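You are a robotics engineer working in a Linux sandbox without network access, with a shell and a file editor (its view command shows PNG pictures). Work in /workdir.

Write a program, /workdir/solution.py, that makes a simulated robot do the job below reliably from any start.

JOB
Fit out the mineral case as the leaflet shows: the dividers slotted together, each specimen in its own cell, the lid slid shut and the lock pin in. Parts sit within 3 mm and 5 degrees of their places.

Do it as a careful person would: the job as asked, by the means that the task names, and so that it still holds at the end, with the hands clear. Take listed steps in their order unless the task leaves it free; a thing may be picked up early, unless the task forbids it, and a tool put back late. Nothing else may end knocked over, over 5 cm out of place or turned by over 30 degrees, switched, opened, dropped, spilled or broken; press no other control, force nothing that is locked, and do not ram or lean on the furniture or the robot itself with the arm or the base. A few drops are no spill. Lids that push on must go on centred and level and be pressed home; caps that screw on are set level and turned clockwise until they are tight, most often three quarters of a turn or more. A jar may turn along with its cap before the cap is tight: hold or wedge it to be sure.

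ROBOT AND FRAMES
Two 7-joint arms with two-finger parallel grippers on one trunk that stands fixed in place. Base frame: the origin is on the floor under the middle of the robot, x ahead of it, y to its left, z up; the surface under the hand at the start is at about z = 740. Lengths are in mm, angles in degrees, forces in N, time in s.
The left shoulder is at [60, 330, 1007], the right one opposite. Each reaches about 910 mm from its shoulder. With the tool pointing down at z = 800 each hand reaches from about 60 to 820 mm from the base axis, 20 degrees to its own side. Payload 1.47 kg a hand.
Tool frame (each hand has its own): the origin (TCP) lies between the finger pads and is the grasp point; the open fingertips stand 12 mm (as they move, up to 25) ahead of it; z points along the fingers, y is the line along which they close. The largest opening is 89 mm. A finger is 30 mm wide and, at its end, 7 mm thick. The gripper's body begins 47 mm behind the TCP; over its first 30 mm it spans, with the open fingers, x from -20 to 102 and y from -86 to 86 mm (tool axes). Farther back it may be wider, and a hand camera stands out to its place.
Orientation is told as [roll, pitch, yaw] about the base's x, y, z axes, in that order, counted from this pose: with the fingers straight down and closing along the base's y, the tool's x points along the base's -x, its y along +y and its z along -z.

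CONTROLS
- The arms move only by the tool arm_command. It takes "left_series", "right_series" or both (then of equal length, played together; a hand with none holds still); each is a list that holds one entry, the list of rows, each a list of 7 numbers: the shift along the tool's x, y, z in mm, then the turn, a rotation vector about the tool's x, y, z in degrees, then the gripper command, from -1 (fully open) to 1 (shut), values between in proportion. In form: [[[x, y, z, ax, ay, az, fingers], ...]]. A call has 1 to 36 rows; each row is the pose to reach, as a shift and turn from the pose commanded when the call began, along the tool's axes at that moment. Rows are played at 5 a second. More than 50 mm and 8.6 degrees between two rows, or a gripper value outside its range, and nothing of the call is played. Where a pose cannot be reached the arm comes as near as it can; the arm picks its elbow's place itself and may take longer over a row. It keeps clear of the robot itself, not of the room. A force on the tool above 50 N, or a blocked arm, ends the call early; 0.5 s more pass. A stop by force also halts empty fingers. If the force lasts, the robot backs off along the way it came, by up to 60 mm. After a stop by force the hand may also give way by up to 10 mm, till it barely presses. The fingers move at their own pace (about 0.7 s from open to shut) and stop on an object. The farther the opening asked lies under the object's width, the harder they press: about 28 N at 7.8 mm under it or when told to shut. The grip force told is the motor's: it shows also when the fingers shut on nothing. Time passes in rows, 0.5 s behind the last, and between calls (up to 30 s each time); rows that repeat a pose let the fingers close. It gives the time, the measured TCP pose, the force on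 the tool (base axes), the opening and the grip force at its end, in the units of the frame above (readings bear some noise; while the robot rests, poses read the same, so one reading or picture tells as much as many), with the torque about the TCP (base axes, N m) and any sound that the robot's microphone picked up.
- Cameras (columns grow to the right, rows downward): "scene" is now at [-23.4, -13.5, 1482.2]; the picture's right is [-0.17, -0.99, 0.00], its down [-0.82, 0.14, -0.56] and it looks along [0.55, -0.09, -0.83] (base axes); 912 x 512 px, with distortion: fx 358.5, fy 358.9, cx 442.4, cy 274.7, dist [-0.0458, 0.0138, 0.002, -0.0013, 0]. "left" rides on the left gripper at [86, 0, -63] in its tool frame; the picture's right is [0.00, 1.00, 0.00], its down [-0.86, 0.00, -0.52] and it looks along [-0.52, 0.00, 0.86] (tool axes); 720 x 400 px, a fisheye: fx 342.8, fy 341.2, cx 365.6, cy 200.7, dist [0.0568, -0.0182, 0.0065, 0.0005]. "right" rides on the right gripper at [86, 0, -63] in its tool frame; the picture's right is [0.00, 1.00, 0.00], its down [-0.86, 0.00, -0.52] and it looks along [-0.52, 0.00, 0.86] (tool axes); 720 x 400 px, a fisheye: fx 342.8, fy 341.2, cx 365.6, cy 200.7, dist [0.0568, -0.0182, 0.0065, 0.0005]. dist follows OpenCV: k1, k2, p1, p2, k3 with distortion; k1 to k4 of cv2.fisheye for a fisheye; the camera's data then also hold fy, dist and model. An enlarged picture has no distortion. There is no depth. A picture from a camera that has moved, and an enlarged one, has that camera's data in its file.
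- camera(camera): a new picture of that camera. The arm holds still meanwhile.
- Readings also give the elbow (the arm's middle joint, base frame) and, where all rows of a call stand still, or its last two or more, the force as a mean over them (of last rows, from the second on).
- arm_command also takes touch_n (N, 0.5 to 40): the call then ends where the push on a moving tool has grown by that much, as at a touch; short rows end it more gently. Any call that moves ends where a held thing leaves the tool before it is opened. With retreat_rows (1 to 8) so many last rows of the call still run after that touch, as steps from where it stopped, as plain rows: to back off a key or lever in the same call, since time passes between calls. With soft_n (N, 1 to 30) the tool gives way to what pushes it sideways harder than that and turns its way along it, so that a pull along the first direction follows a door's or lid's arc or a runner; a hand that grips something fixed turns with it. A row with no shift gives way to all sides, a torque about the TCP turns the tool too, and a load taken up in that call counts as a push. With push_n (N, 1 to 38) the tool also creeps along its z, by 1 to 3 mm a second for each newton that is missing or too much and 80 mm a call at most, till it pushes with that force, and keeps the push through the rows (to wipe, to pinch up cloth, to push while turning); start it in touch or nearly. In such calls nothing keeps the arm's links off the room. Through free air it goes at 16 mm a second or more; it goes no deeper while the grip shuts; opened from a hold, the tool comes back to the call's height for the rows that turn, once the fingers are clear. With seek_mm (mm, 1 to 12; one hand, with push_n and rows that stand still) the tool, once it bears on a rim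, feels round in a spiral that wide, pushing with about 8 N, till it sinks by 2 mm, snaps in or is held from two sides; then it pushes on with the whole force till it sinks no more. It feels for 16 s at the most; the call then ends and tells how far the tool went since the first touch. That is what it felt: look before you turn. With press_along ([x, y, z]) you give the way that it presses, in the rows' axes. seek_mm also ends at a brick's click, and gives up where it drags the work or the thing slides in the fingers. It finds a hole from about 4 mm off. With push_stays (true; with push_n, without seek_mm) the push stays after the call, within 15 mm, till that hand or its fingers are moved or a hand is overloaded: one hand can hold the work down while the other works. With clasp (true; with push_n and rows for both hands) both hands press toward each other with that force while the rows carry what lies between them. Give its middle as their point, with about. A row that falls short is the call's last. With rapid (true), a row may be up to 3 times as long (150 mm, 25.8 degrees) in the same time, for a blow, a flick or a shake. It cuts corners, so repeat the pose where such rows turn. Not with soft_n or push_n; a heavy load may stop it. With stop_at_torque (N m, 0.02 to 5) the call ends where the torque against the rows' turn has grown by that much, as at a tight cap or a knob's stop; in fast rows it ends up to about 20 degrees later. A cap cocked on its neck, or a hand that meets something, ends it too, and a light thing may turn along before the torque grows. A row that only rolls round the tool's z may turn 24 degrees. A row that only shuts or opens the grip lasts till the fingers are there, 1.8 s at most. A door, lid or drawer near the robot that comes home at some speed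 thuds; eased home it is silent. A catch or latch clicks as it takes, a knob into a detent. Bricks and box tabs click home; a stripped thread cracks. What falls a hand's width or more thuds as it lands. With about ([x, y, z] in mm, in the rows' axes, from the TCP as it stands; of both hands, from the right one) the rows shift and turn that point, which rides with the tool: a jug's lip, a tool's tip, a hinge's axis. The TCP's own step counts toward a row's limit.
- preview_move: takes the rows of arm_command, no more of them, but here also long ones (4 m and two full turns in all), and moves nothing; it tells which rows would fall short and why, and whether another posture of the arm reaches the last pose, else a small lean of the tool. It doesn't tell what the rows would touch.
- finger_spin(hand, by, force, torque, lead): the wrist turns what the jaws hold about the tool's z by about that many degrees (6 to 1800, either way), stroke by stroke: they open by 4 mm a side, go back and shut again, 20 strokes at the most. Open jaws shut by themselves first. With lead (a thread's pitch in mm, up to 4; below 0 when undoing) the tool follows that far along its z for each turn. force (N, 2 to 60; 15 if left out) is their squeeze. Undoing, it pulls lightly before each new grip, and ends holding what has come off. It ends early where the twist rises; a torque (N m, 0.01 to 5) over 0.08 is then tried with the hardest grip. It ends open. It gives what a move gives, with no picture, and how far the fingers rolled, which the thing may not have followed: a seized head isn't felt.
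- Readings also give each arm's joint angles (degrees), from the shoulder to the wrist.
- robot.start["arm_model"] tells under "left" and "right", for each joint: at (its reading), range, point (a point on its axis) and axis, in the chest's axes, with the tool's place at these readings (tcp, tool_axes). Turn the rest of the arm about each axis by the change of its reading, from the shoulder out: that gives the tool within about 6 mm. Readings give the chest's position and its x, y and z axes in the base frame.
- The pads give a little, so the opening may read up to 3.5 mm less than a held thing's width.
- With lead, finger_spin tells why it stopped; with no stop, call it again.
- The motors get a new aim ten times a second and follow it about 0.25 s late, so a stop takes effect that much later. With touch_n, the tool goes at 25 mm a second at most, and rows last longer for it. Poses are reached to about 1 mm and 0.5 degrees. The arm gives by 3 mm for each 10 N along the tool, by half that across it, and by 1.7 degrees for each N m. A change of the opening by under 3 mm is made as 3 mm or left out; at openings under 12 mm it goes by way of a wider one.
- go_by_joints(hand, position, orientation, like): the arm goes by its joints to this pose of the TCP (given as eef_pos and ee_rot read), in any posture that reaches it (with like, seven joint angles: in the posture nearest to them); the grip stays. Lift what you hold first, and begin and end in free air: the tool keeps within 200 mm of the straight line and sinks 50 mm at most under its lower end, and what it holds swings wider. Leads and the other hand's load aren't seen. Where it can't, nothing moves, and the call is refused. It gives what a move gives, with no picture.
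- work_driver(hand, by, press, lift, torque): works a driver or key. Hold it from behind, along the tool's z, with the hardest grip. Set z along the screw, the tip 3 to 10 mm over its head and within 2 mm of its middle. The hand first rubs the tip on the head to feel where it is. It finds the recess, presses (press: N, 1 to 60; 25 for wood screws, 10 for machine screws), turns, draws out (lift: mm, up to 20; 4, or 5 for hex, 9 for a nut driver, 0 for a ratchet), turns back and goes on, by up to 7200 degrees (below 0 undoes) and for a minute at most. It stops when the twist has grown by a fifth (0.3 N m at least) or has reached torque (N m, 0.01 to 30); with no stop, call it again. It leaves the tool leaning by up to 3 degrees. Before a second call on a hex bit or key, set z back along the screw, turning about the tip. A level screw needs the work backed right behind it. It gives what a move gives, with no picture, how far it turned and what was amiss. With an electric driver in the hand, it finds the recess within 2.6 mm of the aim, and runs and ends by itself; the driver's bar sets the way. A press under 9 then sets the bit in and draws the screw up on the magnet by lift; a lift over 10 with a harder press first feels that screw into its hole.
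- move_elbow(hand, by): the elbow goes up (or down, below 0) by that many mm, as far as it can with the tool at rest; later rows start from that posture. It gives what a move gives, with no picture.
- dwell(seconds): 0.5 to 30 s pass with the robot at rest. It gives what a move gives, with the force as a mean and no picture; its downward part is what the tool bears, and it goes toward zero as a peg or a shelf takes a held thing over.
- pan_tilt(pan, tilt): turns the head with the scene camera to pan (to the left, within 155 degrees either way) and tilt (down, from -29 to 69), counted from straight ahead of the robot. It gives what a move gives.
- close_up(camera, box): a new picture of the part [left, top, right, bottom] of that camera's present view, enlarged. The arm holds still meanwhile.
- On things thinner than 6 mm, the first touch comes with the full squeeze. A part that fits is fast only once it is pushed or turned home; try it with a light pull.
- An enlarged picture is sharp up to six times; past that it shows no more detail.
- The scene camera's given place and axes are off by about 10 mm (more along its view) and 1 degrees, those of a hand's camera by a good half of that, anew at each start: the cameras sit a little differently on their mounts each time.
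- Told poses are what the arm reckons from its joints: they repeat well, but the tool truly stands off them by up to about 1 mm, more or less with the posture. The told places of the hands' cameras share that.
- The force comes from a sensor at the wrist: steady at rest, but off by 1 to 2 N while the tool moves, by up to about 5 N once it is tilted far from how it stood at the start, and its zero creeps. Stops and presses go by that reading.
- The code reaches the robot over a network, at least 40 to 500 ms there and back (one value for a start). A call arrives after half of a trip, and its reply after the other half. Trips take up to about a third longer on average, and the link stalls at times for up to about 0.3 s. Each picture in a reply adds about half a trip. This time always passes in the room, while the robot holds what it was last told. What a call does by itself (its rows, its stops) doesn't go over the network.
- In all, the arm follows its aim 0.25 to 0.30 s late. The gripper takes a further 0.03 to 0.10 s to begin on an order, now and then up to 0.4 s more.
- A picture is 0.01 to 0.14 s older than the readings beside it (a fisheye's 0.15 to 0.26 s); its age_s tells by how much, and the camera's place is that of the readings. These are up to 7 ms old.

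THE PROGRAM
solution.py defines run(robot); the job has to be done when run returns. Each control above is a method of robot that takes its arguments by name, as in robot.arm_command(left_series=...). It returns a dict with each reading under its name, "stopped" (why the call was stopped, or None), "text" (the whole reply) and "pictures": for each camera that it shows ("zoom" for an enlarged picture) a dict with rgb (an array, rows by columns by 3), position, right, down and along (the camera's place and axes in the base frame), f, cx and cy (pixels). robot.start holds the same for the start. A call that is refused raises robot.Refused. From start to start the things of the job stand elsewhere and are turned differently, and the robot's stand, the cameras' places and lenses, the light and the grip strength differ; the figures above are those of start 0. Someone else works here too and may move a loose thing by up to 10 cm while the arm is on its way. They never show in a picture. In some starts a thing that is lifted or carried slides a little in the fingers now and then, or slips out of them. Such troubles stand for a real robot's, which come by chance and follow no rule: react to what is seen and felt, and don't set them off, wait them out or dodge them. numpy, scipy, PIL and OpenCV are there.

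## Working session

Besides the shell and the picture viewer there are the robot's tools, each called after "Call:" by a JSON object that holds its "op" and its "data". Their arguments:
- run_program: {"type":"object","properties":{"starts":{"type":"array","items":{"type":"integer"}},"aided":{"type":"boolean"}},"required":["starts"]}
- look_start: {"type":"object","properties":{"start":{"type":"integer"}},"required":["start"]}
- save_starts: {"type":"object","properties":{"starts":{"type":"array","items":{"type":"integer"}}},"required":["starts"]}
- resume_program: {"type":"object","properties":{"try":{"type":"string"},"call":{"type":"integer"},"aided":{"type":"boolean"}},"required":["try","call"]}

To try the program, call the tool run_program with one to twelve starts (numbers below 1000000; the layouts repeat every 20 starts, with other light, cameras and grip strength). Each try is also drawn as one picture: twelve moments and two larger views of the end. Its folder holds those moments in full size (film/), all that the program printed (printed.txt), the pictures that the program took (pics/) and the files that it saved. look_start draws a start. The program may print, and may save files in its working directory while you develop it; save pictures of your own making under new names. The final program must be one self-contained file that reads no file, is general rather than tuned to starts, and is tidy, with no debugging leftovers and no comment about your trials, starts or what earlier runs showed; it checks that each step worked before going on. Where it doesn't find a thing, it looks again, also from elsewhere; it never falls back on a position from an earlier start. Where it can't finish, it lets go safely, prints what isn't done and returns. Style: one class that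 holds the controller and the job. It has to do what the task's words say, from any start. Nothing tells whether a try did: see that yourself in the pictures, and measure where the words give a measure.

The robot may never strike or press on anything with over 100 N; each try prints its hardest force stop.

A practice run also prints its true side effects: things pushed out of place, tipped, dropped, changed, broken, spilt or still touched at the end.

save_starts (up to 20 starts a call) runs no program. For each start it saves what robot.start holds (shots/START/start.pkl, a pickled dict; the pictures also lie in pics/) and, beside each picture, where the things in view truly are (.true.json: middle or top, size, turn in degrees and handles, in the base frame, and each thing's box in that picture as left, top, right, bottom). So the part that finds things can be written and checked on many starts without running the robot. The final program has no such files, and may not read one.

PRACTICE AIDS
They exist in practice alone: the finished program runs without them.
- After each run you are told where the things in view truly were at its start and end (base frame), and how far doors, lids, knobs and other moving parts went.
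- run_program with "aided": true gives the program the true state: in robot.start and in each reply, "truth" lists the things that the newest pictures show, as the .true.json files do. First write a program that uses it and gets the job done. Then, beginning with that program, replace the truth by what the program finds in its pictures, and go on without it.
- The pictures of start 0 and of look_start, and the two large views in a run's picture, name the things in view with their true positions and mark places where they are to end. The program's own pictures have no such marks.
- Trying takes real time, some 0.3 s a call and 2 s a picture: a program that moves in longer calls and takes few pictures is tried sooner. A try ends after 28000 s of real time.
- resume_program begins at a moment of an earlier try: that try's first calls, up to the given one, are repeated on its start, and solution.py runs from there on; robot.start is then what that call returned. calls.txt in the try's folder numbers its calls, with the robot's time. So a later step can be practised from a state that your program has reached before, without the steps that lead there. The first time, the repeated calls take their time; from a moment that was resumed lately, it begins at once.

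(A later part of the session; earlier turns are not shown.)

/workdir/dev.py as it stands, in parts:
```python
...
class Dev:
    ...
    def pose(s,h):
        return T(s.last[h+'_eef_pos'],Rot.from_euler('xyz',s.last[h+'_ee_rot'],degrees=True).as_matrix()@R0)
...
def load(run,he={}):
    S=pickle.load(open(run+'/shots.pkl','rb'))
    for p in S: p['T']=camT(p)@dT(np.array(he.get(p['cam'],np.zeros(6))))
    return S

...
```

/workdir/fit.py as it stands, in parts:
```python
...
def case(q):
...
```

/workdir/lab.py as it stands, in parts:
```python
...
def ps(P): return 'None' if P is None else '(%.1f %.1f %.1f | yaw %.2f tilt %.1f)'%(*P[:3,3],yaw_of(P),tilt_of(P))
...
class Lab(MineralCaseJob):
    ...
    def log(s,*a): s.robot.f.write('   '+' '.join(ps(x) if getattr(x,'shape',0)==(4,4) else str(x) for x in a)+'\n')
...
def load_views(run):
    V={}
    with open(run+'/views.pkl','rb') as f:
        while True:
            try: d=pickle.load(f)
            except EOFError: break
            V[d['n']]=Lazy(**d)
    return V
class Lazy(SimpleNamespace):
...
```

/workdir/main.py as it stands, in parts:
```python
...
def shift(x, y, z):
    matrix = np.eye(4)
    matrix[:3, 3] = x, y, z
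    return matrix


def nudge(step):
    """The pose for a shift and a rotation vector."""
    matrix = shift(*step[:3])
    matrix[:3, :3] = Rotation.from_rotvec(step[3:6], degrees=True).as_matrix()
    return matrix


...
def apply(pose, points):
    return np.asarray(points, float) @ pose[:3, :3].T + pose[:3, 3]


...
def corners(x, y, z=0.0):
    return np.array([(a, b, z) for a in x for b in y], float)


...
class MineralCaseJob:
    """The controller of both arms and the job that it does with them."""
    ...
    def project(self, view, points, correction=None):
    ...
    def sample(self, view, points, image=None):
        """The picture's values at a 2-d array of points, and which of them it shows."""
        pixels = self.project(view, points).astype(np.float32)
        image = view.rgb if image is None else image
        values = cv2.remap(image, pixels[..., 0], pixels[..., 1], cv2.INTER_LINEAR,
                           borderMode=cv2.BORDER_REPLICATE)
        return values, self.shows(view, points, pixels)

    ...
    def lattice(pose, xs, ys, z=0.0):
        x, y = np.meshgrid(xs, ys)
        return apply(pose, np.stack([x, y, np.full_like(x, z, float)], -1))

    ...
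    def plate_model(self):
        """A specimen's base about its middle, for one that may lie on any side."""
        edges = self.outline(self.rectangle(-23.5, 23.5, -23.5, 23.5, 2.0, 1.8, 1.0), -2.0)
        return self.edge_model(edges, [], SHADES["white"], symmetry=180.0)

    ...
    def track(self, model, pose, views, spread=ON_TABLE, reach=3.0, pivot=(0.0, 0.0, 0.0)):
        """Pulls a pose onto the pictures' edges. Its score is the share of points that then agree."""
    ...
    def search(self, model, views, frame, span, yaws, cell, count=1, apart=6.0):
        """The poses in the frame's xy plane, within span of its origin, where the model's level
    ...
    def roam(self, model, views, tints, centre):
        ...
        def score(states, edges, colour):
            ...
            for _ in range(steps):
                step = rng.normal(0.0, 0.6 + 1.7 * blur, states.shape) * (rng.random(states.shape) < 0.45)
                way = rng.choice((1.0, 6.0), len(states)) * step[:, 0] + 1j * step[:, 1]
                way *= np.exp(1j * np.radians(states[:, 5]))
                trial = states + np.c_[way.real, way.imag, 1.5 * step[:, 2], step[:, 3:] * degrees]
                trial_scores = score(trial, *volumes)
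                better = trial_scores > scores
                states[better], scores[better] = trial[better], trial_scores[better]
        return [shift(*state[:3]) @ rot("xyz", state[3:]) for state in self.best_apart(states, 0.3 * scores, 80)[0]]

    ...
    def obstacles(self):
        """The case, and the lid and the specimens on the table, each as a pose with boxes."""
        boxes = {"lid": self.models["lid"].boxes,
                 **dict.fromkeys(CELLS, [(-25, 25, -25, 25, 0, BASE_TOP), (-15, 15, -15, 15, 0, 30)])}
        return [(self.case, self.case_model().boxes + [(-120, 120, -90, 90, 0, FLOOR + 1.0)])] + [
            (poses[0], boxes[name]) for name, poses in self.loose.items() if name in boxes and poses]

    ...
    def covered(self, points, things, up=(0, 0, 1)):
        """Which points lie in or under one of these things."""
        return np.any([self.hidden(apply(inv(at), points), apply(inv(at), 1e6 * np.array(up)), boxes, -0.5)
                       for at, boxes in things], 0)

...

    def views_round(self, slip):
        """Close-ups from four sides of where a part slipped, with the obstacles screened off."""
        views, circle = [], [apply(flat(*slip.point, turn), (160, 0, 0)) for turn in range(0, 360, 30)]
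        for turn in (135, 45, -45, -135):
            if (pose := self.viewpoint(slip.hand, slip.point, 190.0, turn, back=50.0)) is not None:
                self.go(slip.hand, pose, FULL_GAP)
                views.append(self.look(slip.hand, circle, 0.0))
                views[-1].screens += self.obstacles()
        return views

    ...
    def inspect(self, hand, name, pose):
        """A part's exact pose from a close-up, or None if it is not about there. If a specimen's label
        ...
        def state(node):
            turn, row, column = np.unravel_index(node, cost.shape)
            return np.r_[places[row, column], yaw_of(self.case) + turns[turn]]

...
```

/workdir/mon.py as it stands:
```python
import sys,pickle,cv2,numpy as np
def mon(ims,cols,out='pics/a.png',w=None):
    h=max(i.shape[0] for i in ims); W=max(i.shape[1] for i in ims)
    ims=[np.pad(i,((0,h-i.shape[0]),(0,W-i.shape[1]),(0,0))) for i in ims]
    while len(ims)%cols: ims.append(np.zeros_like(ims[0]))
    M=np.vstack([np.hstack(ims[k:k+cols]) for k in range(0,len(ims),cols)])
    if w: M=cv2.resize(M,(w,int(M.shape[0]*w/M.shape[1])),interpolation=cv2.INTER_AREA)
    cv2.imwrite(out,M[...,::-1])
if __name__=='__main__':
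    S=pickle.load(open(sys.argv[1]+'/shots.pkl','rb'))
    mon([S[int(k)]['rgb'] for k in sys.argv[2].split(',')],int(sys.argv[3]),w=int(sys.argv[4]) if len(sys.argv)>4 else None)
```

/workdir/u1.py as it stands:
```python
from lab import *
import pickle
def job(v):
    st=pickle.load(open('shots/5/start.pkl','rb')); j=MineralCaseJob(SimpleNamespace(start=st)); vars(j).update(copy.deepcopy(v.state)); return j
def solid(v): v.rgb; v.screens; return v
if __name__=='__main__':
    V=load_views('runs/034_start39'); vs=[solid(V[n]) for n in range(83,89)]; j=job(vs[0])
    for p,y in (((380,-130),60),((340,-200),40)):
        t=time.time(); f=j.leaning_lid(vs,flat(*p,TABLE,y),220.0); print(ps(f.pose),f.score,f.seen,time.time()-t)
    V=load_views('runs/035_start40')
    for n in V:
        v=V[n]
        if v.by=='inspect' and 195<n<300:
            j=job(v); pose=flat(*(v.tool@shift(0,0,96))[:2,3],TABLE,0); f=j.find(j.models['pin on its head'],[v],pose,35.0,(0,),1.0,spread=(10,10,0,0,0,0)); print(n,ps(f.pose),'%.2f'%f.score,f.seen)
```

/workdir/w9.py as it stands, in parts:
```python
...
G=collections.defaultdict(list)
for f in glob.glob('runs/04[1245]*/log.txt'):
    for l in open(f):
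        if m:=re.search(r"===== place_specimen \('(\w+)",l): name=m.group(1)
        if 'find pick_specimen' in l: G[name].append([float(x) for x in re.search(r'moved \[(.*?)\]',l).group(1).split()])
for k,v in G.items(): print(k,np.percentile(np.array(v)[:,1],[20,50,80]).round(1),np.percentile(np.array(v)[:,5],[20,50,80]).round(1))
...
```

Call:
{"op": "run_program", "data": {"starts": [101,103,104,107,111]}}

```text
start 101: the program ran to its end; ended at 3422 s after 1705 calls; force stops 0; side effects: none; picture: runs/056_start101/film.png
truly, at the start (base frame, mm): mineral case middle [599.0, -158.0, 765.0], turned -90.0 degrees; short divider middle [432.0, -458.0, 757.0], turned -98.0 degrees; short divider middle [462.0, -462.0, 757.0], turned -98.0 degrees; short divider middle [491.0, -466.0, 757.0], turned -98.0 degrees; long divider middle [521.0, -470.0, 757.0], turned -98.0 degrees; long divider middle [551.0, -474.0, 757.0], turned -98.0 degrees; pyrite specimen middle [580.0, 182.0, 755.0], turned 171.0 degrees; malachite specimen middle [455.0, -101.0, 755.0], turned 5.0 degrees; quartz specimen middle [615.0, 313.0, 755.0], turned -125.0 degrees; garnet specimen middle [774.0, -192.0, 753.0], turned -96.0 degrees; lapis specimen middle [777.0, -111.0, 754.0], turned 152.0 degrees; calcite specimen middle [673.0, 98.0, 753.0], turned -115.0 degrees; obsidian specimen middle [473.0, 194.0, 755.0], turned 81.0 degrees; sulphur specimen middle [433.0, -3.0, 755.0], turned -51.0 degrees; amethyst specimen middle [735.0, 324.0, 755.0], turned -173.0 degrees; galena specimen middle [750.0, 2.0, 754.0], turned -167.0 degrees
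truly, at the end (base frame, mm): mineral case middle [600.0, -159.0, 765.0], turned -90.0 degrees; short divider middle [601.0, -209.0, 757.0], turned 0.0 degrees; short divider middle [600.0, -102.0, 757.0], turned 0.0 degrees; short divider middle [600.0, -155.0, 757.0], turned 0.0 degrees; long divider middle [627.0, -155.0, 757.0], turned 90.0 degrees; long divider middle [574.0, -155.0, 757.0], turned 90.0 degrees; pyrite specimen middle [654.0, -74.0, 762.0], turned -91.0 degrees; malachite specimen middle [654.0, -129.0, 762.0], turned -89.0 degrees; quartz specimen middle [654.0, -183.0, 762.0], turned -90.0 degrees; garnet specimen middle [654.0, -237.0, 760.0], turned -89.0 degrees; lapis specimen middle [600.0, -74.0, 761.0], turned -90.0 degrees; calcite specimen middle [601.0, -128.0, 760.0], turned -90.0 degrees; obsidian specimen middle [601.0, -183.0, 762.0], turned -90.0 degrees; sulphur specimen middle [601.0, -237.0, 762.0], turned -90.0 degrees; amethyst specimen middle [546.0, -75.0, 762.0], turned -91.0 degrees; galena specimen middle [547.0, -128.0, 761.0], turned -91.0 degrees
place_specimen('pyrite',): it was lost on the way.
place_specimen('malachite',): it was lost on the way.
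place_specimen('malachite',): it is nowhere to be seen within reach.
place_specimen('quartz',): the fingers missed it.
place_specimen('quartz',): it was lost on the way.
place_specimen('lapis',): it was lost on the way.
place_specimen('calcite',): it was lost on the way.
place_specimen('obsidian',): it was lost on the way.
place_specimen('sulphur',): it was lost on the way.
place_specimen('amethyst',): it was lost on the way.
place_specimen('galena',): it was lost on the way.
place_specimen('amazonite',): it was lost on the way.
place_specimen('amazonite',): it is nowhere to be seen within reach.
place_specimen('amazonite',): it is nowhere to be seen within reach.
place_specimen('amazonite',): it is nowhere to be seen within reach.
place_specimen('amazonite',): it is nowhere to be seen within reach.
place_specimen('amazonite',): it is nowhere to be seen within reach.
place_specimen('amazonite',): it is nowhere to be seen within reach.
place_specimen('amazonite',): it is nowhere to be seen within reach.
place_specimen('amazonite',): it is nowhere to be seen within reach.
place_specimen('amazonite',): it is nowhere to be seen within reach.
place_specimen('amazonite',): it is nowhere to be seen within reach.
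place_specimen('amazonite',): it is nowhere to be seen within reach.
Not done: amazonite, the lid, the pin, taking the hands clear

start 103: the program ran to its end; ended at 2510 s after 1015 calls; force stops 0; side effects: none; picture: runs/056_start103/film.png
truly, at the start (base frame, mm): mineral case middle [434.0, -239.0, 765.0], turned -85.0 degrees; short divider middle [286.0, -504.0, 757.0], turned -94.0 degrees; short divider middle [315.0, -506.0, 757.0], turned -94.0 degrees; short divider middle [345.0, -508.0, 757.0], turned -94.0 degrees; long divider middle [375.0, -510.0, 757.0], turned -94.0 degrees; long divider middle [405.0, -512.0, 757.0], turned -94.0 degrees; pyrite specimen middle [467.0, 301.0, 755.0], turned -165.0 degrees; malachite specimen middle [263.0, 127.0, 755.0], turned 16.0 degrees; quartz specimen middle [550.0, 30.0, 755.0], turned -98.0 degrees; garnet specimen middle [586.0, -355.0, 753.0], turned -75.0 degrees; lapis specimen middle [270.0, -162.0, 754.0], turned 93.0 degrees; calcite specimen middle [440.0, 2.0, 753.0], turned -67.0 degrees; obsidian specimen middle [357.0, 105.0, 755.0], turned -49.0 degrees; sulphur specimen middle [334.0, -50.0, 755.0], turned -81.0 degrees; amethyst specimen middle [264.0, 43.0, 755.0], turned -28.0 degrees; galena specimen middle [538.0, 211.0, 754.0], turned 28.0 degrees
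truly, at the end (base frame, mm): mineral case middle [436.0, -239.0, 765.0], turned -86.0 degrees; short divider middle [439.0, -289.0, 757.0], turned 4.0 degrees; short divider middle [432.0, -182.0, 757.0], turned 4.0 degrees; short divider middle [436.0, -236.0, 757.0], turned 4.0 degrees; long divider middle [408.0, -237.0, 757.0], turned 94.0 degrees; long divider middle [463.0, -233.0, 757.0], turned 94.0 degrees; pyrite specimen middle [485.0, -152.0, 762.0], turned -86.0 degrees; malachite specimen middle [488.0, -206.0, 762.0], turned -86.0 degrees; quartz specimen middle [492.0, -258.0, 762.0], turned -85.0 degrees; garnet specimen middle [496.0, -314.0, 760.0], turned -86.0 degrees; lapis specimen middle [430.0, -155.0, 761.0], turned -86.0 degrees; calcite specimen middle [434.0, -209.0, 760.0], turned -86.0 degrees; obsidian specimen middle [438.0, -262.0, 762.0], turned -86.0 degrees; sulphur specimen middle [442.0, -317.0, 762.0], turned -86.0 degrees; amethyst specimen middle [377.0, -158.0, 762.0], turned -87.0 degrees; galena specimen middle [380.0, -213.0, 761.0], turned -86.0 degrees
place_specimen('pyrite',): it was lost on the way.
place_specimen('quartz',): it was lost on the way.
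place_specimen('garnet',): it was lost on the way.
place_specimen('garnet',): it is nowhere to be seen within reach.
place_specimen('garnet',): it is nowhere to be seen within reach.
place_specimen('lapis',): the fingers missed it.
place_specimen('lapis',): it was lost on the way.
place_specimen('calcite',): it was lost on the way.
place_specimen('obsidian',): it was lost on the way.
place_specimen('sulphur',): it was lost on the way.
place_specimen('amethyst',): it was lost on the way.
place_specimen('amethyst',): its place on the table is taken.
place_specimen('galena',): it was lost on the way.
place_specimen('amazonite',): it was lost on the way.
Not done: the lid, the pin, taking the hands clear

start 104: the program ran to its end; ended at 3253 s after 1615 calls; force stops 0; side effects: none; picture: runs/056_start104/film.png
truly, at the start (base frame, mm): mineral case middle [403.0, -202.0, 765.0], turned -102.0 degrees; short divider middle [287.0, -451.0, 757.0], turned -101.0 degrees; short divider middle [317.0, -457.0, 757.0], turned -101.0 degrees; short divider middle [346.0, -462.0, 757.0], turned -101.0 degrees; long divider middle [376.0, -468.0, 757.0], turned -101.0 degrees; long divider middle [405.0, -474.0, 757.0], turned -101.0 degrees; pyrite specimen middle [355.0, 186.0, 755.0], turned -115.0 degrees; malachite specimen middle [311.0, 100.0, 755.0], turned -85.0 degrees; quartz specimen middle [321.0, 305.0, 755.0], turned -127.0 degrees; garnet specimen middle [435.0, 132.0, 753.0], turned 81.0 degrees; lapis specimen middle [418.0, -19.0, 754.0], turned -15.0 degrees; calcite specimen middle [516.0, 74.0, 753.0], turned -123.0 degrees; obsidian specimen middle [414.0, 317.0, 755.0], turned 68.0 degrees; sulphur specimen middle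 [609.0, 11.0, 755.0], turned -180.0 degrees; amethyst specimen middle [532.0, 218.0, 755.0], turned 49.0 degrees; galena specimen middle [634.0, -104.0, 754.0], turned -143.0 degrees
truly, at the end (base frame, mm): mineral case middle [404.0, -201.0, 765.0], turned -102.0 degrees; short divider middle [393.0, -251.0, 757.0], turned -12.0 degrees; short divider middle [415.0, -145.0, 757.0], turned -12.0 degrees; short divider middle [404.0, -198.0, 757.0], turned 168.0 degrees; long divider middle [430.0, -203.0, 757.0], turned 78.0 degrees; long divider middle [378.0, -192.0, 757.0], turned 78.0 degrees; pyrite specimen middle [474.0, -131.0, 762.0], turned -103.0 degrees; malachite specimen middle [463.0, -183.0, 762.0], turned -100.0 degrees; quartz specimen middle [452.0, -237.0, 762.0], turned -102.0 degrees; garnet specimen middle [440.0, -289.0, 760.0], turned -102.0 degrees; lapis specimen middle [422.0, -119.0, 761.0], turned -102.0 degrees; calcite specimen middle [411.0, -171.0, 760.0], turned -102.0 degrees; obsidian specimen middle [398.0, -223.0, 762.0], turned -101.0 degrees; sulphur specimen middle [387.0, -277.0, 762.0], turned -103.0 degrees; amethyst specimen middle [369.0, -107.0, 762.0], turned -98.0 degrees; galena specimen middle [445.0, -179.0, 780.0], turned 118.0 degrees
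seat_divider(3,): it was lost on the way.
place_specimen('pyrite',): it was lost on the way.
place_specimen('malachite',): it was lost on the way.
place_specimen('quartz',): it was lost on the way.
place_specimen('lapis',): it was lost on the way.
place_specimen('lapis',): it is nowhere to be seen within reach.
place_specimen('lapis',): it is nowhere to be seen within reach.
place_specimen('calcite',): the fingers missed it.
place_specimen('calcite',): it was lost on the way.
place_specimen('sulphur',): it was lost on the way.
place_specimen('amethyst',): it was lost on the way.
place_specimen('galena',): it was lost on the way.
place_specimen('galena',): it is nowhere to be seen within reach.
place_specimen('galena',): it is nowhere to be seen within reach.
place_specimen('galena',): it is nowhere to be seen within reach.
place_specimen('galena',): it is nowhere to be seen within reach.
place_specimen('galena',): it is nowhere to be seen within reach.
place_specimen('galena',): it is nowhere to be seen within reach.
place_specimen('galena',): it is nowhere to be seen within reach.
place_specimen('galena',): it is nowhere to be seen within reach.
place_specimen('galena',): it is nowhere to be seen within reach.
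place_specimen('galena',): it is nowhere to be seen within reach.
place_specimen('galena',): it is nowhere to be seen within reach.
Not done: galena, rhodonite, amazonite, the lid, the pin, taking the hands clear

start 107: the program ran to its end; ended at 1540 s after 712 calls; force stops 0; side effects: none; picture: runs/056_start107/film.png
truly, at the start (base frame, mm): mineral case middle [545.0, -262.0, 765.0], turned -27.0 degrees; short divider middle [395.0, -527.0, 757.0], turned -94.0 degrees; short divider middle [425.0, -529.0, 757.0], turned -94.0 degrees; short divider middle [455.0, -531.0, 757.0], turned -94.0 degrees; long divider middle [484.0, -533.0, 757.0], turned -94.0 degrees; long divider middle [514.0, -536.0, 757.0], turned -94.0 degrees; pyrite specimen middle [616.0, 162.0, 755.0], turned -6.0 degrees; malachite specimen middle [436.0, 286.0, 755.0], turned 89.0 degrees; quartz specimen middle [601.0, 86.0, 755.0], turned 129.0 degrees; garnet specimen middle [520.0, 278.0, 753.0], turned 59.0 degrees; lapis specimen middle [493.0, 22.0, 754.0], turned -28.0 degrees; calcite specimen middle [638.0, 3.0, 753.0], turned -68.0 degrees; obsidian specimen middle [375.0, 187.0, 755.0], turned 24.0 degrees; sulphur specimen middle [332.0, -205.0, 755.0], turned -8.0 degrees; amethyst specimen middle [469.0, 137.0, 755.0], turned 83.0 degrees; galena specimen middle [424.0, -56.0, 754.0], turned -103.0 degrees
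truly, at the end (base frame, mm): mineral case middle [545.0, -261.0, 765.0], turned -28.0 degrees; short divider middle [589.0, -284.0, 757.0], turned 62.0 degrees; short divider middle [494.0, -234.0, 757.0], turned 62.0 degrees; short divider middle [542.0, -259.0, 757.0], turned 62.0 degrees; long divider middle [529.0, -283.0, 757.0], turned -28.0 degrees; long divider middle [554.0, -235.0, 757.0], turned -28.0 degrees; pyrite specimen middle [496.0, -174.0, 762.0], turned -28.0 degrees; malachite specimen middle [543.0, -199.0, 762.0], turned -28.0 degrees; quartz specimen middle [591.0, -224.0, 762.0], turned -27.0 degrees; garnet specimen middle [639.0, -249.0, 760.0], turned -28.0 degrees; lapis specimen middle [470.0, -222.0, 761.0], turned -28.0 degrees; calcite specimen middle [518.0, -248.0, 760.0], turned -28.0 degrees; obsidian specimen middle [566.0, -272.0, 762.0], turned -28.0 degrees; sulphur specimen middle [614.0, -295.0, 762.0], turned -28.0 degrees; amethyst specimen middle [446.0, -270.0, 762.0], turned -28.0 degrees; galena specimen middle [493.0, -294.0, 761.0], turned -28.0 degrees
place_specimen('pyrite',): it was lost on the way.
place_specimen('malachite',): it was lost on the way.
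place_specimen('quartz',): it was lost on the way.
place_specimen('garnet',): it was lost on the way.
place_specimen('lapis',): it was lost on the way.
place_specimen('obsidian',): it was lost on the way.
place_specimen('sulphur',): it was lost on the way.
place_specimen('rhodonite',): it was lost on the way.
place_specimen('amazonite',): it was lost on the way.
Not done: the lid, the pin, taking the hands clear

start 111: the program ran to its end; ended at 2802 s after 1170 calls; force stops 0; side effects: none; picture: runs/056_start111/film.png
truly, at the start (base frame, mm): mineral case middle [449.0, -150.0, 765.0], turned -87.0 degrees; short divider middle [290.0, -445.0, 757.0], turned -90.0 degrees; short divider middle [320.0, -445.0, 757.0], turned -90.0 degrees; short divider middle [350.0, -445.0, 757.0], turned -90.0 degrees; long divider middle [380.0, -445.0, 757.0], turned -90.0 degrees; long divider middle [410.0, -445.0, 757.0], turned -90.0 degrees; pyrite specimen middle [300.0, 372.0, 755.0], turned -5.0 degrees; malachite specimen middle [359.0, 191.0, 755.0], turned 64.0 degrees; quartz specimen middle [538.0, 179.0, 755.0], turned -62.0 degrees; garnet specimen middle [332.0, 75.0, 753.0], turned 101.0 degrees; lapis specimen middle [287.0, -50.0, 754.0], turned 15.0 degrees; calcite specimen middle [524.0, 88.0, 753.0], turned -101.0 degrees; obsidian specimen middle [443.0, 162.0, 755.0], turned -84.0 degrees; sulphur specimen middle [595.0, 257.0, 755.0], turned 169.0 degrees; amethyst specimen middle [513.0, 318.0, 755.0], turned -15.0 degrees; galena specimen middle [594.0, -14.0, 754.0], turned 5.0 degrees
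truly, at the end (base frame, mm): mineral case middle [448.0, -150.0, 765.0], turned -87.0 degrees; short divider middle [451.0, -201.0, 757.0], turned 3.0 degrees; short divider middle [445.0, -93.0, 757.0], turned 3.0 degrees; short divider middle [448.0, -147.0, 757.0], turned 3.0 degrees; long divider middle [421.0, -149.0, 757.0], turned 93.0 degrees; long divider middle [476.0, -146.0, 757.0], turned 93.0 degrees; pyrite specimen middle [497.0, -64.0, 762.0], turned -88.0 degrees; malachite specimen middle [500.0, -118.0, 762.0], turned -87.0 degrees; quartz specimen middle [505.0, -170.0, 762.0], turned -87.0 degrees; garnet specimen middle [506.0, -225.0, 760.0], turned -88.0 degrees; lapis specimen middle [444.0, -66.0, 761.0], turned -87.0 degrees; calcite specimen middle [448.0, -119.0, 760.0], turned -89.0 degrees; obsidian specimen middle [450.0, -175.0, 762.0], turned -87.0 degrees; sulphur specimen middle [453.0, -228.0, 762.0], turned -87.0 degrees; amethyst specimen middle [390.0, -68.0, 762.0], turned -87.0 degrees; galena specimen middle [393.0, -123.0, 761.0], turned -88.0 degrees
place_specimen('pyrite',): it was lost on the way.
place_specimen('pyrite',): it is nowhere to be seen within reach.
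place_specimen('pyrite',): its place on the table is taken.
place_specimen('pyrite',): the pyrite is not upright yet.
place_specimen('pyrite',): its place on the table is taken.
place_specimen('pyrite',): its place on the table is taken.
place_specimen('malachite',): it was lost on the way.
place_specimen('quartz',): it was lost on the way.
place_specimen('garnet',): it was lost on the way.
place_specimen('lapis',): it was lost on the way.
place_specimen('lapis',): the lapis is not upright yet.
place_specimen('calcite',): it was lost on the way.
place_specimen('obsidian',): it was lost on the way.
place_specimen('obsidian',): it is nowhere to be seen within reach.
place_specimen('obsidian',): it is nowhere to be seen within reach.
place_specimen('rhodonite',): it was lost on the way.
place_specimen('amazonite',): it was lost on the way.
Not done: the lid, the pin, taking the hands clear
```

```bash
cd /workdir; cat > w13.py <<'EOF'
from u1 import *
from mon import mon
import glob,re
# rounds of views whose ROAM found nothing in the case
out=[]
for run in sorted(glob.glob('runs/05[56]*')):
    V=load_views(run); L=open(run+'/log.txt').read().split('\n'); seen={}
    for i,l in enumerate(L):
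        if 'ROAM' not in l: continue
        nxt=next((x for x in L[i+1:] if re.search('PLAN|ROAM|=====',x)),'ROAM')
        if 'ROAM' not in nxt: continue
        n=int(next(re.match(r'#(\d+)',x).group(1) for x in L[i::-1] if x.startswith('#')))
        g=[V[k] for k in range(n-14,n+1) if k in V and V[k].by=='views_round']
        if not g or g[0].step[0]!='place_specimen': continue
        seen[g[0].step]=seen.get(g[0].step,0)+1
        if seen[g[0].step] in(1,3): out.append(dict(run=run,name=g[0].step[1][0],views=[dict(vars(v)) for v in g],point=np.array([float(x) for x in re.search(r'\[(.*?)\]',l).group(1).split()]),line=l))
pickle.dump(out,open('unfound.pkl','wb')); ims=[]
for k,c in enumerate(out):
    vs=[solid(Lazy(**v)) for v in c['views']]; j=job(vs[0]); P=j.lattice(j.case,np.arange(-140,140,1.0),-np.arange(-105,105,1.0),32.0)
    S=[j.sample(v,P) for v in vs]; rgb,sh=max(S,key=lambda s:s[1].sum()); n=sum(s[1]*1.0 for s in S)
    im=(rgb*sh[...,None]).astype(np.uint8).copy(); im[(n>=2)&~ndimage.binary_erosion(n>=2)]=(255,0,0); x,y,_=apply(inv(j.case),c['point']); cv2.circle(im,(int(x+140),int(105-y)),4,(0,255,255),-1)
    cv2.putText(im,'%d %s %s %d'%(k,c['run'][14:],c['name'],len(vs)),(2,12),0,0.45,(0,255,255),1); ims.append(im); print(k,c['run'][5:],c['name'],round(x),round(y),c['line'][25:110])
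mon(ims,5)
EOF
python3 w13.py; grep -h -B5 "is taken" runs/056*/log.txt | grep "^#" | sed -E 's/ STOP (stopped in row [0-9]+).*/ \1/; s/q\[.*\]//' | cut -c1-170
```

```text
0 055_start103 garnet 103 101 .] 
1 055_start105 obsidian -34 -17 .] 0.68/241 [ 632. -140.  745.] [ 2. -1. 83.];
2 055_start105 amethyst -143 -46 
3 055_start108 garnet 39 98 .] 
4 056_start101 malachite -41 -4 .] 
5 056_start101 amazonite 19 -58 .] 
6 056_start101 amazonite 0 0 .] 
7 056_start103 garnet 103 100 .] 
8 056_start104 lapis -134 -12 
9 056_start104 galena -54 1 .] 
10 056_start104 galena 0 0 .] 
11 056_start111 pyrite -140 32 
12 056_start111 obsidian -35 3 .] 
#824 t2040.6  right=25 -> [493.8, -74.2, 804.6] [-60.3, -0.1, -135.3] F[2.0, 0.7, 1.4] T[-0.2, 0.0, 0.31] gap 6.5   
#825 t2042.0  right=10 touch_n=4.0 -> [493.1, -73.0, 803.8] [-60.2, -0.1, -135.3] F[1.8, 1.3, 2.4] T[-0.24, -0.05, 0.31] gap 6.5  stopped in row 3
#826 t2043.4  right=18 touch_n=3.0 -> [493.0, -72.4, 803.9] [-60.2, -0.1, -135.3] F[2.0, 1.5, 3.0] T[-0.25, -0.04, 0.33] gap 6.5  stopped in row 3
#257 t600.4  right=25 -> [611.5, -54.8, 801.0] [66.0, -18.8, -146.5] F[0.5, 0.2, -1.7]  gap 6.0   
#258 t602.7  right=10 touch_n=4.0 -> [618.7, -70.3, 796.1] [65.7, -18.6, -146.3] F[-0.2, -1.2, 1.5]  gap 6.0  stopped in row 7
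#259 t604.1  right=12 touch_n=3.0 -> [618.7, -70.0, 795.8] [65.5, -18.5, -146.0] F[0.0, -0.2, 1.2]  gap 6.0  stopped in row 3
#330 t818.5  right=30 -> [573.7, -211.0, 808.2] [65.7, -18.4, -85.3] F[-4.1, -2.1, 15.4] T[0.0, 0.58, 0.14] gap 6.0   
#331 t819.7  right=10 touch_n=4.0 -> [572.8, -211.0, 808.1] [65.4, -18.4, -85.2] F[-2.1, -1.1, 0.0] T[0.01, -0.07, 0.09] gap 6.0  stopped in row 2
#332 t820.9  right=20 touch_n=3.0 -> [573.8, -211.1, 808.4] [65.5, -18.4, -85.2] F[0.2, -0.9, -1.0]  gap 6.0  stopped in row 2
#365 t930.6  right=32 -> [600.8, -160.9, 805.7] [61.3, -9.6, -29.1] F[0.8, -0.7, 1.1]  gap 6.0   
#366 t931.9  right=10 touch_n=4.0 -> [602.3, -159.6, 804.3] [61.1, -9.6, -29.0] F[-0.1, -1.7, 0.3]  gap 6.0  stopped in row 3
#367 t933.2  right=18 touch_n=3.0 -> [602.6, -159.8, 803.9] [61.0, -9.8, -28.9] F[1.0, -1.3, -1.9] T[0.26, -0.16, 0.12] gap 6.0  stopped in row 2
```

View /workdir/pics/a.png

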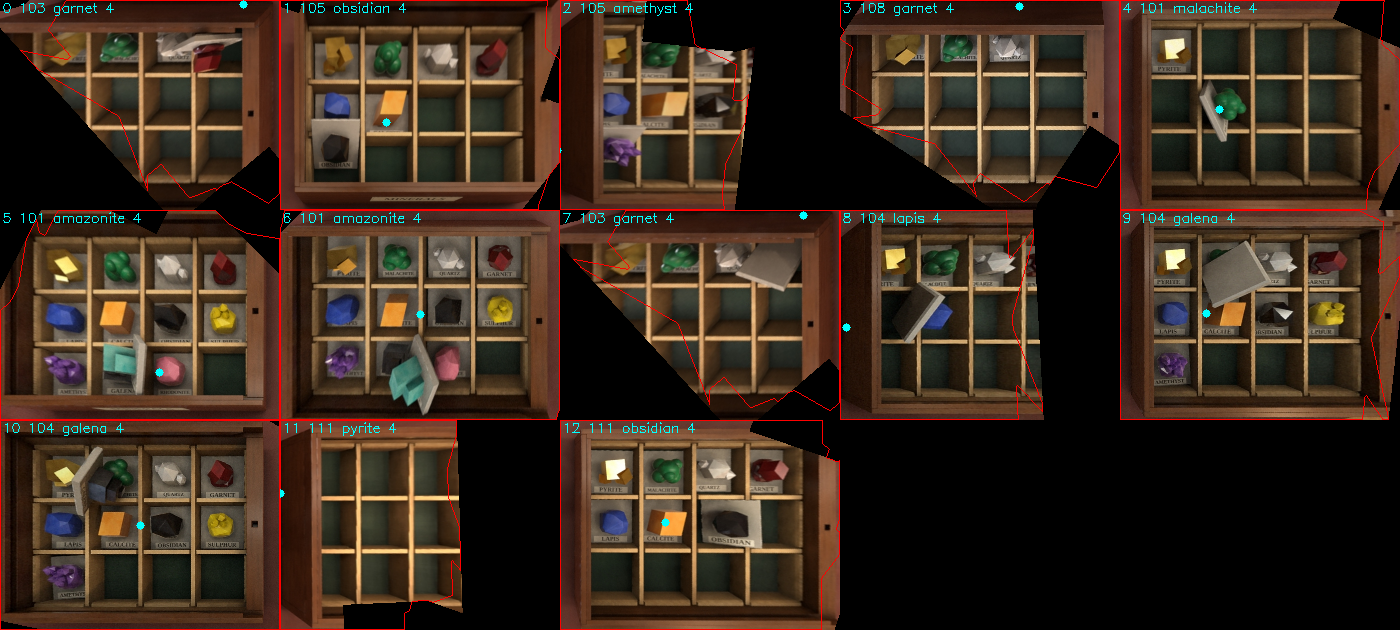

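```bash
cd /workdir && sed -n '3,41p;62,95p;183,222p' src/50_fit.py
```

```text
    def in_sight(self, model, eye):
        """Which of a model's points count for an eye at this place in the model's frame."""
        return (((eye - model.points) * model.facing).sum(1) >= 0.0) & ~self.hidden(model.points, eye, model.boxes)

    def match_edges(self, view, model, pose, reach):
        """For each model point in sight, the likeliest edge within reach (mm) across it."""
        eye = apply(inv(pose), self.eye(view)[:3, 3])
        to_eye = rot("x", model.symmetry * round(np.degrees(np.arctan2(-eye[1], eye[2])) / model.symmetry))
        points = apply(to_eye, model.points)
        pixels = self.project(view, apply(pose, points))
        keep = self.shows(view, apply(pose, points), pixels, 6.0) & self.in_sight(model, apply(to_eye.T, eye))
        if keep.sum() < 4:
            return None
        points, pixels = points[keep], pixels[keep]
        tangent = self.project(view, apply(pose, points + 0.5 * apply(to_eye, model.along[keep]))) - pixels
        tangent /= norm(tangent, axis=1)[:, None] + 1e-9
        normal = np.c_[tangent[:, 1], -tangent[:, 0]]
        scale = view.focal[0] / norm(points - eye, axis=1)
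        span = reach * scale.mean() + 1.5
        offsets = np.arange(-np.ceil(span) - 1.0, np.ceil(span) + 1.1, 0.5)
        profile = 0.0
        for along in np.linspace(-1.0, 1.0, 3) * np.clip(0.6 * scale.mean(), 1.0, 3.0):
            at = (pixels[:, None] + offsets[:, None] * normal[:, None] + along * tangent[:, None]).astype(np.float32)
            profile = profile + cv2.remap(view.tone, at[..., 0], at[..., 1], cv2.INTER_CUBIC,
                                          borderMode=cv2.BORDER_REPLICATE) / 3.0
        if model.shade:
            profile = model.shade(profile)
        change, offsets = profile[:, 2:] - profile[:, :-2], offsets[1:-1]
        strength = change if model.shade else norm(change, axis=-1)
        peaks = (strength[:, 1:-1] >= strength[:, 2:]) & (strength[:, 1:-1] > strength[:, :-2])
        merit = peaks * strength[:, 1:-1] * np.exp(-0.5 * (offsets[1:-1] / (0.7 * span)) ** 2)
        rows, best = np.arange(len(merit)), merit.argmax(1) + 1
        before, at_peak, after = (strength[rows, best + k] for k in (-1, 0, 1))
        bend = np.minimum(before - 2 * at_peak + after, -1e-6)
        offset = offsets[best] + 0.25 * np.clip((before - after) / bend, -2, 2)
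        found = peaks.any(1) & (at_peak > max(0.15, 2.0 * np.percentile(abs(strength), 25)))
        return SimpleNamespace(view=view, points=points, normal=normal, pixels=pixels + normal * offset[:, None],
                               scale=scale, found=found)

    def track(self, model, pose, views, spread=ON_TABLE, reach=3.0, pivot=(0.0, 0.0, 0.0)):
        """Pulls a pose onto the pictures' edges. Its score is the share of points that then agree."""
        def moved(values):
            return pose @ shift(*pivot) @ nudge(values) @ shift(*np.negative(pivot))

        values = np.zeros(6)
        for distance in (reach, 0.7 * reach, 0.5 * reach, 1.0, 0.7):
            matches = [match for view in views if (match := self.match_edges(view, model, moved(values), distance))]
            if not matches:
                return SimpleNamespace(pose=pose, score=0.0, seen=0)
            found = np.concatenate([match.found for match in matches])
            values = self.solve(lambda trial: np.concatenate([self.misses(match, moved(trial)) for match in matches]),
                                values, spread, found, 0.25 * distance)
        agree = np.concatenate([match.found & (abs(self.misses(match, moved(values))) < 0.3 + 0.5 / match.scale)
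                                for match in matches])
        return SimpleNamespace(pose=moved(values), score=agree.mean(), seen=len(agree))

    def edge_field(self, views, points, cell, shade):
        """Edge directions on a lattice as complex numbers: of the gradient if a shade is given,
        else at twice its angle, which leaves out which side is the brighter."""
        total, count = 0.0, 0.0
        for view in views:
            blur = 0.4 * cell * view.focal[0] / norm(points.mean((0, 1)) - view.told[:3, 3])
            tone, shown = self.sample(view, points, cv2.GaussianBlur(view.tone, (0, 0), max(blur, 0.3)))
            tone = shade(tone) if shade else tone
            field = (cv2.Sobel(tone, cv2.CV_32F, 1, 0) + 1j * cv2.Sobel(tone, cv2.CV_32F, 0, 1)) / 8.0
            if shade:
                field /= abs(field) + 0.35
            else:
                field = (field ** 2).sum(-1)
                field /= abs(field) + 0.06
            total, count = total + field * shown, count + shown
        return (total / np.maximum(count, 1)).astype(np.complex64)

    def polish(self, model, views, tints, poses, things):
        """Fits of a plate from these rough poses, the best first and no two in one place. A fit counts
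        less if little of it is seen, if it lacks the plate's colour, or if it overlaps known things."""
        size = model.points.max(0)

        def fitted(pose):
            fit = self.track(model, pose, views, (10, 10, 10, 15, 10, 10), 2.5)
            ring, core = (apply(fit.pose, scale * model.points[None]) for scale in (0.87, 0.5))
            tint = np.hstack([tint[shown] for tint, shown in map(self.sample, views, [ring] * len(views), tints)])
            fit.score *= (min(1.0, fit.seen / 1.5 / len(model.points)) * min(1.0, tint.sum() / (0.6 * len(tint) + 1.0))
                          * (1.0 - self.covered(core[0], things).mean()))
            return fit

        def apart(fits):
            kept = []
            for fit in sorted(fits, key=lambda fit: -fit.score):
                offsets = (abs(apply(inv(other.pose), fit.pose[:3, 3])) for other in kept)
                if all(x > size[0] or np.hypot(y, z) > size[1] for x, y, z in offsets):
                    kept.append(fit)
            return kept

        fits = apart(map(fitted, poses))
        slides = [shift(x, 0, 0) for x in np.arange(-48.0, 49.0, 4.0)] if size[0] > 4.0 * size[1] else []
        hinges = [shift(*edge) @ rot(axis, np.degrees(rise / 2.0 / norm(edge))) @ shift(*-edge)
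                  for axis, way in (("y", (1, 0, 0)), ("x", (0, 1, 0))) for edge in (size * way, -size * way)
                  for rise in (-20, -10, 10, 20)]
        for more in (slides + hinges, hinges, []):
            jolts = map(nudge, self.random.normal(0.0, (1.5, 1.5, 2.0, *(150.0 / size[[1, 0]]), 1.0), (12, 6)))
            fits = apart(fits + [fitted(fit.pose @ jolt) for jolt in [*jolts, *more] for fit in fits[:5]])
        return fits

    @staticmethod
    def best_apart(states, scores, count):
        """So many of the best states, and their scores; the more of them share a place, the less they count."""
        places = np.round(states[:, :2] / 25.0) @ (1000.0, 1.0)
        order = np.lexsort((-scores, places))
        rank = np.arange(len(order)) - np.searchsorted(places[order], places[order])
        kept = order[np.argsort(0.15 * np.log1p(rank) - scores[order])[:count]]
        return states[kept], scores[kept]
```

```bash
cd /workdir && cat > w14.py <<'EOF'
from u1 import *
from mon import mon
AP={0:(68,52),1:(-84,-38),2:(-82,-42),4:(-45,-5),5:(-3,-55),6:(-3,-55),7:(72,50),8:(-62,3),9:(-40,48),10:(-40,48),12:(31,0)}
def cases():
    C=pickle.load(open('unfound.pkl','rb'))
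    for k in AP:
        c=C[k]; vs=[solid(Lazy(**v)) for v in c['views']]; j=job(vs[0]); j.loose[c['name']]=[]; j.to_cards=np.full((len(MAP_Y),len(MAP_X)),500.0); j.occupied=j.to_cards<0
        for v in vs: v.screens=v.screens[:1]+j.obstacles()
        yield k,c,j,vs
def tints_of(vs,shade=SHADES['white']):
    sh=[shade(v.tone)-np.median(shade(v.tone)) for v in vs]; return [np.clip(2*i/np.percentile(i,99),0,1) for i in sh]
def draw(j,v,P,model):
    px=j.project(v,apply(P,model.points)); c=j.project(v,P[None,:3,3])[0]; r=45*v.focal[0]/norm((P-j.eye(v))[:3,3]); s=60/r
    im=cv2.warpAffine((255*(v.rgb/255)**0.7).astype(np.uint8),np.array([[s,0,60-s*c[0]],[0,s,60-s*c[1]]]),(120,120))
    for p in ((px-c)*s+60).astype(int)[::2]: cv2.circle(im,tuple(map(int,p)),0,(0,255,255),-1)
    return im
if __name__=='__main__':
    T={}; ims=[[],[],[],[]]
    for k,c,j,vs in cases():
        model=j.plate_model(); rng=j.random; tints=tints_of(vs); things=j.obstacles()
        def fitted(P):
            f=j.track(model,P,vs,(10,10,10,15,10,10),2.5); ring,core=(apply(f.pose,s*model.points[None]) for s in(0.87,0.5))
            t=np.hstack([t[s] for t,s in map(j.sample,vs,[ring]*4,tints)]); f.parts=np.array([f.score,min(1,f.seen/1.5/len(model.points)),min(1,t.sum()/(0.6*len(t)+1)),1-j.covered(core[0],things).mean()]); f.score=f.parts[:3].prod(); return f
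        F=[fitted(j.case@shift(*(AP[k]+rng.normal(0,6,2)),rng.uniform(20,50))@rot('xyz',(rng.uniform(20,100),rng.normal(0,20),rng.uniform(0,360)))) for _ in range(350)]
        for _ in range(4):
            F=sorted(F,key=lambda f:-f.score)[:8]; F+=[fitted(f.pose@nudge(rng.normal(0,(3,3,3,8,8,8)))) for f in F for _ in range(7)]
        f=max(F,key=lambda f:f.score); T[k]=f.pose; print(k,f.parts,ps(inv(j.case)@f.pose),np.degrees(np.arcsin(f.pose[2,:2])).round(),flush=True)
        for r,v in zip(ims,vs): r.append(draw(j,v,f.pose,model))
    pickle.dump(T,open('unfound_true.pkl','wb')); mon(sum(ims,[]),len(AP))
EOF
time python3 w14.py
```

```text
0 [0.76 1.   1.   1.  ] (72.8 65.3 36.7 | yaw 44.23 tilt 57.6) [26. 46.]
1 [0.75 1.   1.   1.  ] (-84.8 -36.3 25.1 | yaw 0.04 tilt 40.7) [-0. 41.]
2 [0.82 1.   1.   1.  ] (-84.5 -39.7 23.3 | yaw 0.25 tilt 36.1) [ 0. 36.]
4 [0.76 1.   1.   1.  ] (-43.3 -2.9 28.0 | yaw 115.94 tilt 52.7) [ 0. 53.]
5 [0.85 1.   1.   1.  ] (2.3 -51.0 40.1 | yaw -117.95 tilt 49.3) [-20.  42.]
6 [0.78 1.   1.   1.  ] (2.4 -51.1 39.7 | yaw -117.74 tilt 49.0) [-20.  42.]
7 [0.84 0.94 1.   1.  ] (74.6 56.6 28.4 | yaw 160.86 tilt 53.0) [ 1. 53.]
8 [0.49 1.   1.   1.  ] (-68.7 7.2 44.5 | yaw 101.32 tilt 68.1) [34. 48.]
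9 [0.48 1.   1.   0.87] (-35.1 36.9 41.7 | yaw -167.81 tilt 47.8) [-31.  32.]
10 [0.69 1.   1.   0.97] (-39.8 39.0 46.3 | yaw -161.47 tilt 62.1) [-44.  33.]
12 [0.86 1.   1.   1.  ] (36.3 1.5 23.6 | yaw -87.97 tilt 34.8) [-1. 35.]
real	6m0.928s
user	6m0.823s
sys	0m0.220s
```

View /workdir/pics/a.png

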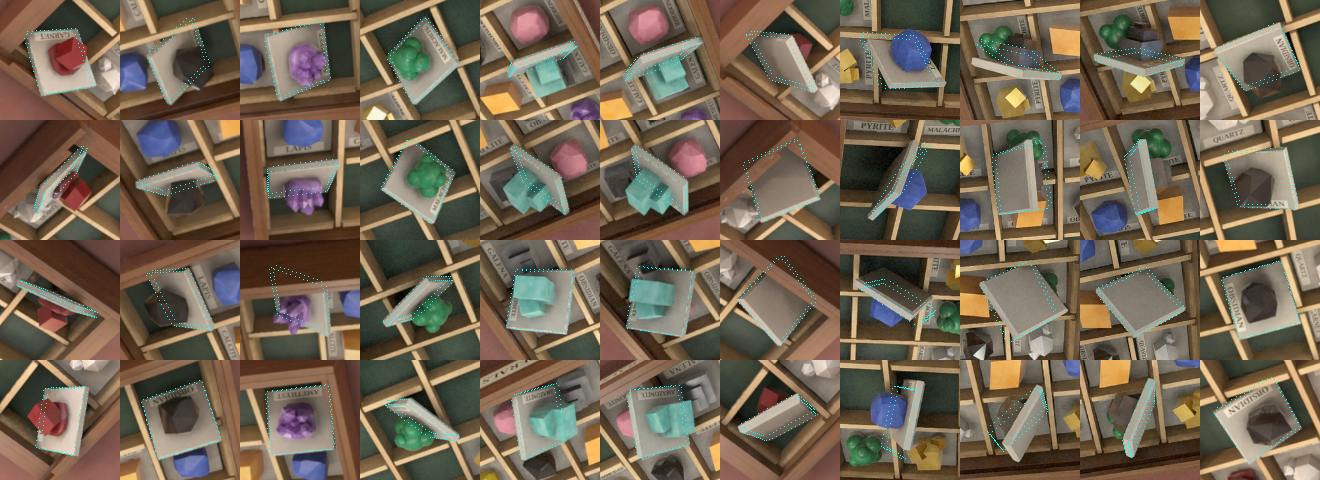

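```bash
cd /workdir && cat > w15.py <<'EOF'
from w14 import *
import inspect,textwrap
T=pickle.load(open('unfound_true.pkl','rb')); T[9]=T[10]
def variant(*subs):
    src=textwrap.dedent(inspect.getsource(MineralCaseJob.roam))
    for a,b in subs: assert a in src,a; src=src.replace(a,b)
    src=src.replace('    return [shift(*state[:3])','    self.dbg=(score,volumes,states,scores)\n    return [shift(*state[:3])'); g=dict(vars(main)); exec(src,g); return g['roam']
def dist(P,Q):
    a,b=(apply(X,corners((-23.5,23.5),(-23.5,23.5))) for X in(P,Q)); return norm(a[:,None]-b,axis=-1).min(1).mean()
def test(f,tint=tints_of,ks=AP):
    for k,c,j,vs in cases():
        if k not in ks: continue
        t=time.time(); P=f(j,j.plate_model(),vs,tint(vs),c['point']); score,vol,st,sc=j.dbg
        s0=np.r_[T[k][:3,3],Rotation.from_matrix(T[k][:3,:3]).as_euler('xyz',degrees=True)]; tr=score(s0+j.random.normal(0,1,(300,6)),*vol).max()
        near=norm(st[:,:2]-s0[:2],axis=1)<25; d=[dist(p,T[k]) for p in P]
        print(k,'true %.2f near best %.2f top %.2f med %.2f | closest %.1f rank %d  %.0fs'%(tr,sc[near].max(initial=0),sc.max(),np.median(sc),min(d),np.argmin(d),time.time()-t),flush=True)
def chroma(vs):
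    out=[]
    for v in vs:
        w=SHADES['white'](v.tone); t=v.tone/np.median(v.tone[w>np.percentile(w,98.5)],0)
        out.append((np.clip(2.0-(t.max(-1)-t.min(-1))/t.max(-1)/0.075,0,1)*np.clip((t.min(-1)-0.5)/0.12,0,1)).astype(np.float32))
    return out
if __name__=='__main__':
    if sys.argv[1]=='0': test(variant())
    else:
        ims=[]
        for k,c,j,vs in cases():
            if k in(0,1,5,8,12): ims+=[np.hstack([cv2.resize(x,(220,140),interpolation=cv2.INTER_AREA) for x in(vs[0].rgb,255*tints_of(vs)[0][...,None].repeat(3,2),255*chroma(vs)[0][...,None].repeat(3,2))]).astype(np.uint8)]
        mon(ims,2); test(variant(),chroma)
EOF
export OMP_NUM_THREADS=1; python3 w15.py 0 > /tmp/a0 & python3 w15.py 1 > /tmp/a1; wait; paste /tmp/a0 /tmp/a1
```

```text
0 true 0.75 near best 0.78 top 1.11 med 0.73 | closest 24.9 rank 21  18s	0 true 0.75 near best 0.76 top 1.06 med 0.71 | closest 24.8 rank 68  19s
1 true 0.77 near best 0.94 top 1.32 med 0.94 | closest 14.8 rank 16  13s	1 true 0.73 near best 0.89 top 1.30 med 0.87 | closest 15.1 rank 59  16s
2 true 0.95 near best 0.98 top 1.30 med 0.84 | closest 9.0 rank 43  14s	2 true 0.90 near best 0.95 top 1.34 med 0.79 | closest 9.1 rank 42  14s
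4 true 0.77 near best 0.86 top 1.19 med 0.81 | closest 24.3 rank 68  18s	4 true 0.75 near best 0.85 top 1.16 med 0.75 | closest 23.6 rank 75  16s
5 true 0.76 near best 0.86 top 1.23 med 0.87 | closest 16.6 rank 17  11s	5 true 0.70 near best 0.79 top 1.23 med 0.93 | closest 17.2 rank 21  12s
6 true 0.72 near best 0.91 top 1.20 med 0.93 | closest 15.7 rank 23  11s	6 true 0.67 near best 0.77 top 1.24 med 0.96 | closest 10.7 rank 29  11s
7 true 0.74 near best 0.82 top 1.07 med 0.72 | closest 22.0 rank 25  14s	7 true 0.67 near best 0.81 top 1.07 med 0.70 | closest 22.7 rank 58  14s
8 true 0.49 near best 0.63 top 1.23 med 0.83 | closest 23.9 rank 65  13s	8 true 0.45 near best 0.57 top 1.24 med 0.78 | closest 11.3 rank 34  13s
9 true 0.80 near best 0.95 top 1.20 med 0.92 | closest 24.9 rank 40  11s	9 true 0.80 near best 0.89 top 1.22 med 0.93 | closest 23.4 rank 40  12s
10 true 0.75 near best 0.93 top 1.18 med 0.91 | closest 21.2 rank 60  11s	10 true 0.73 near best 0.95 top 1.19 med 0.93 | closest 26.4 rank 56  12s
12 true 1.00 near best 1.05 top 1.25 med 0.96 | closest 4.8 rank 25  12s	12 true 0.97 near best 1.02 top 1.24 med 0.96 | closest 6.6 rank 26  12s
```

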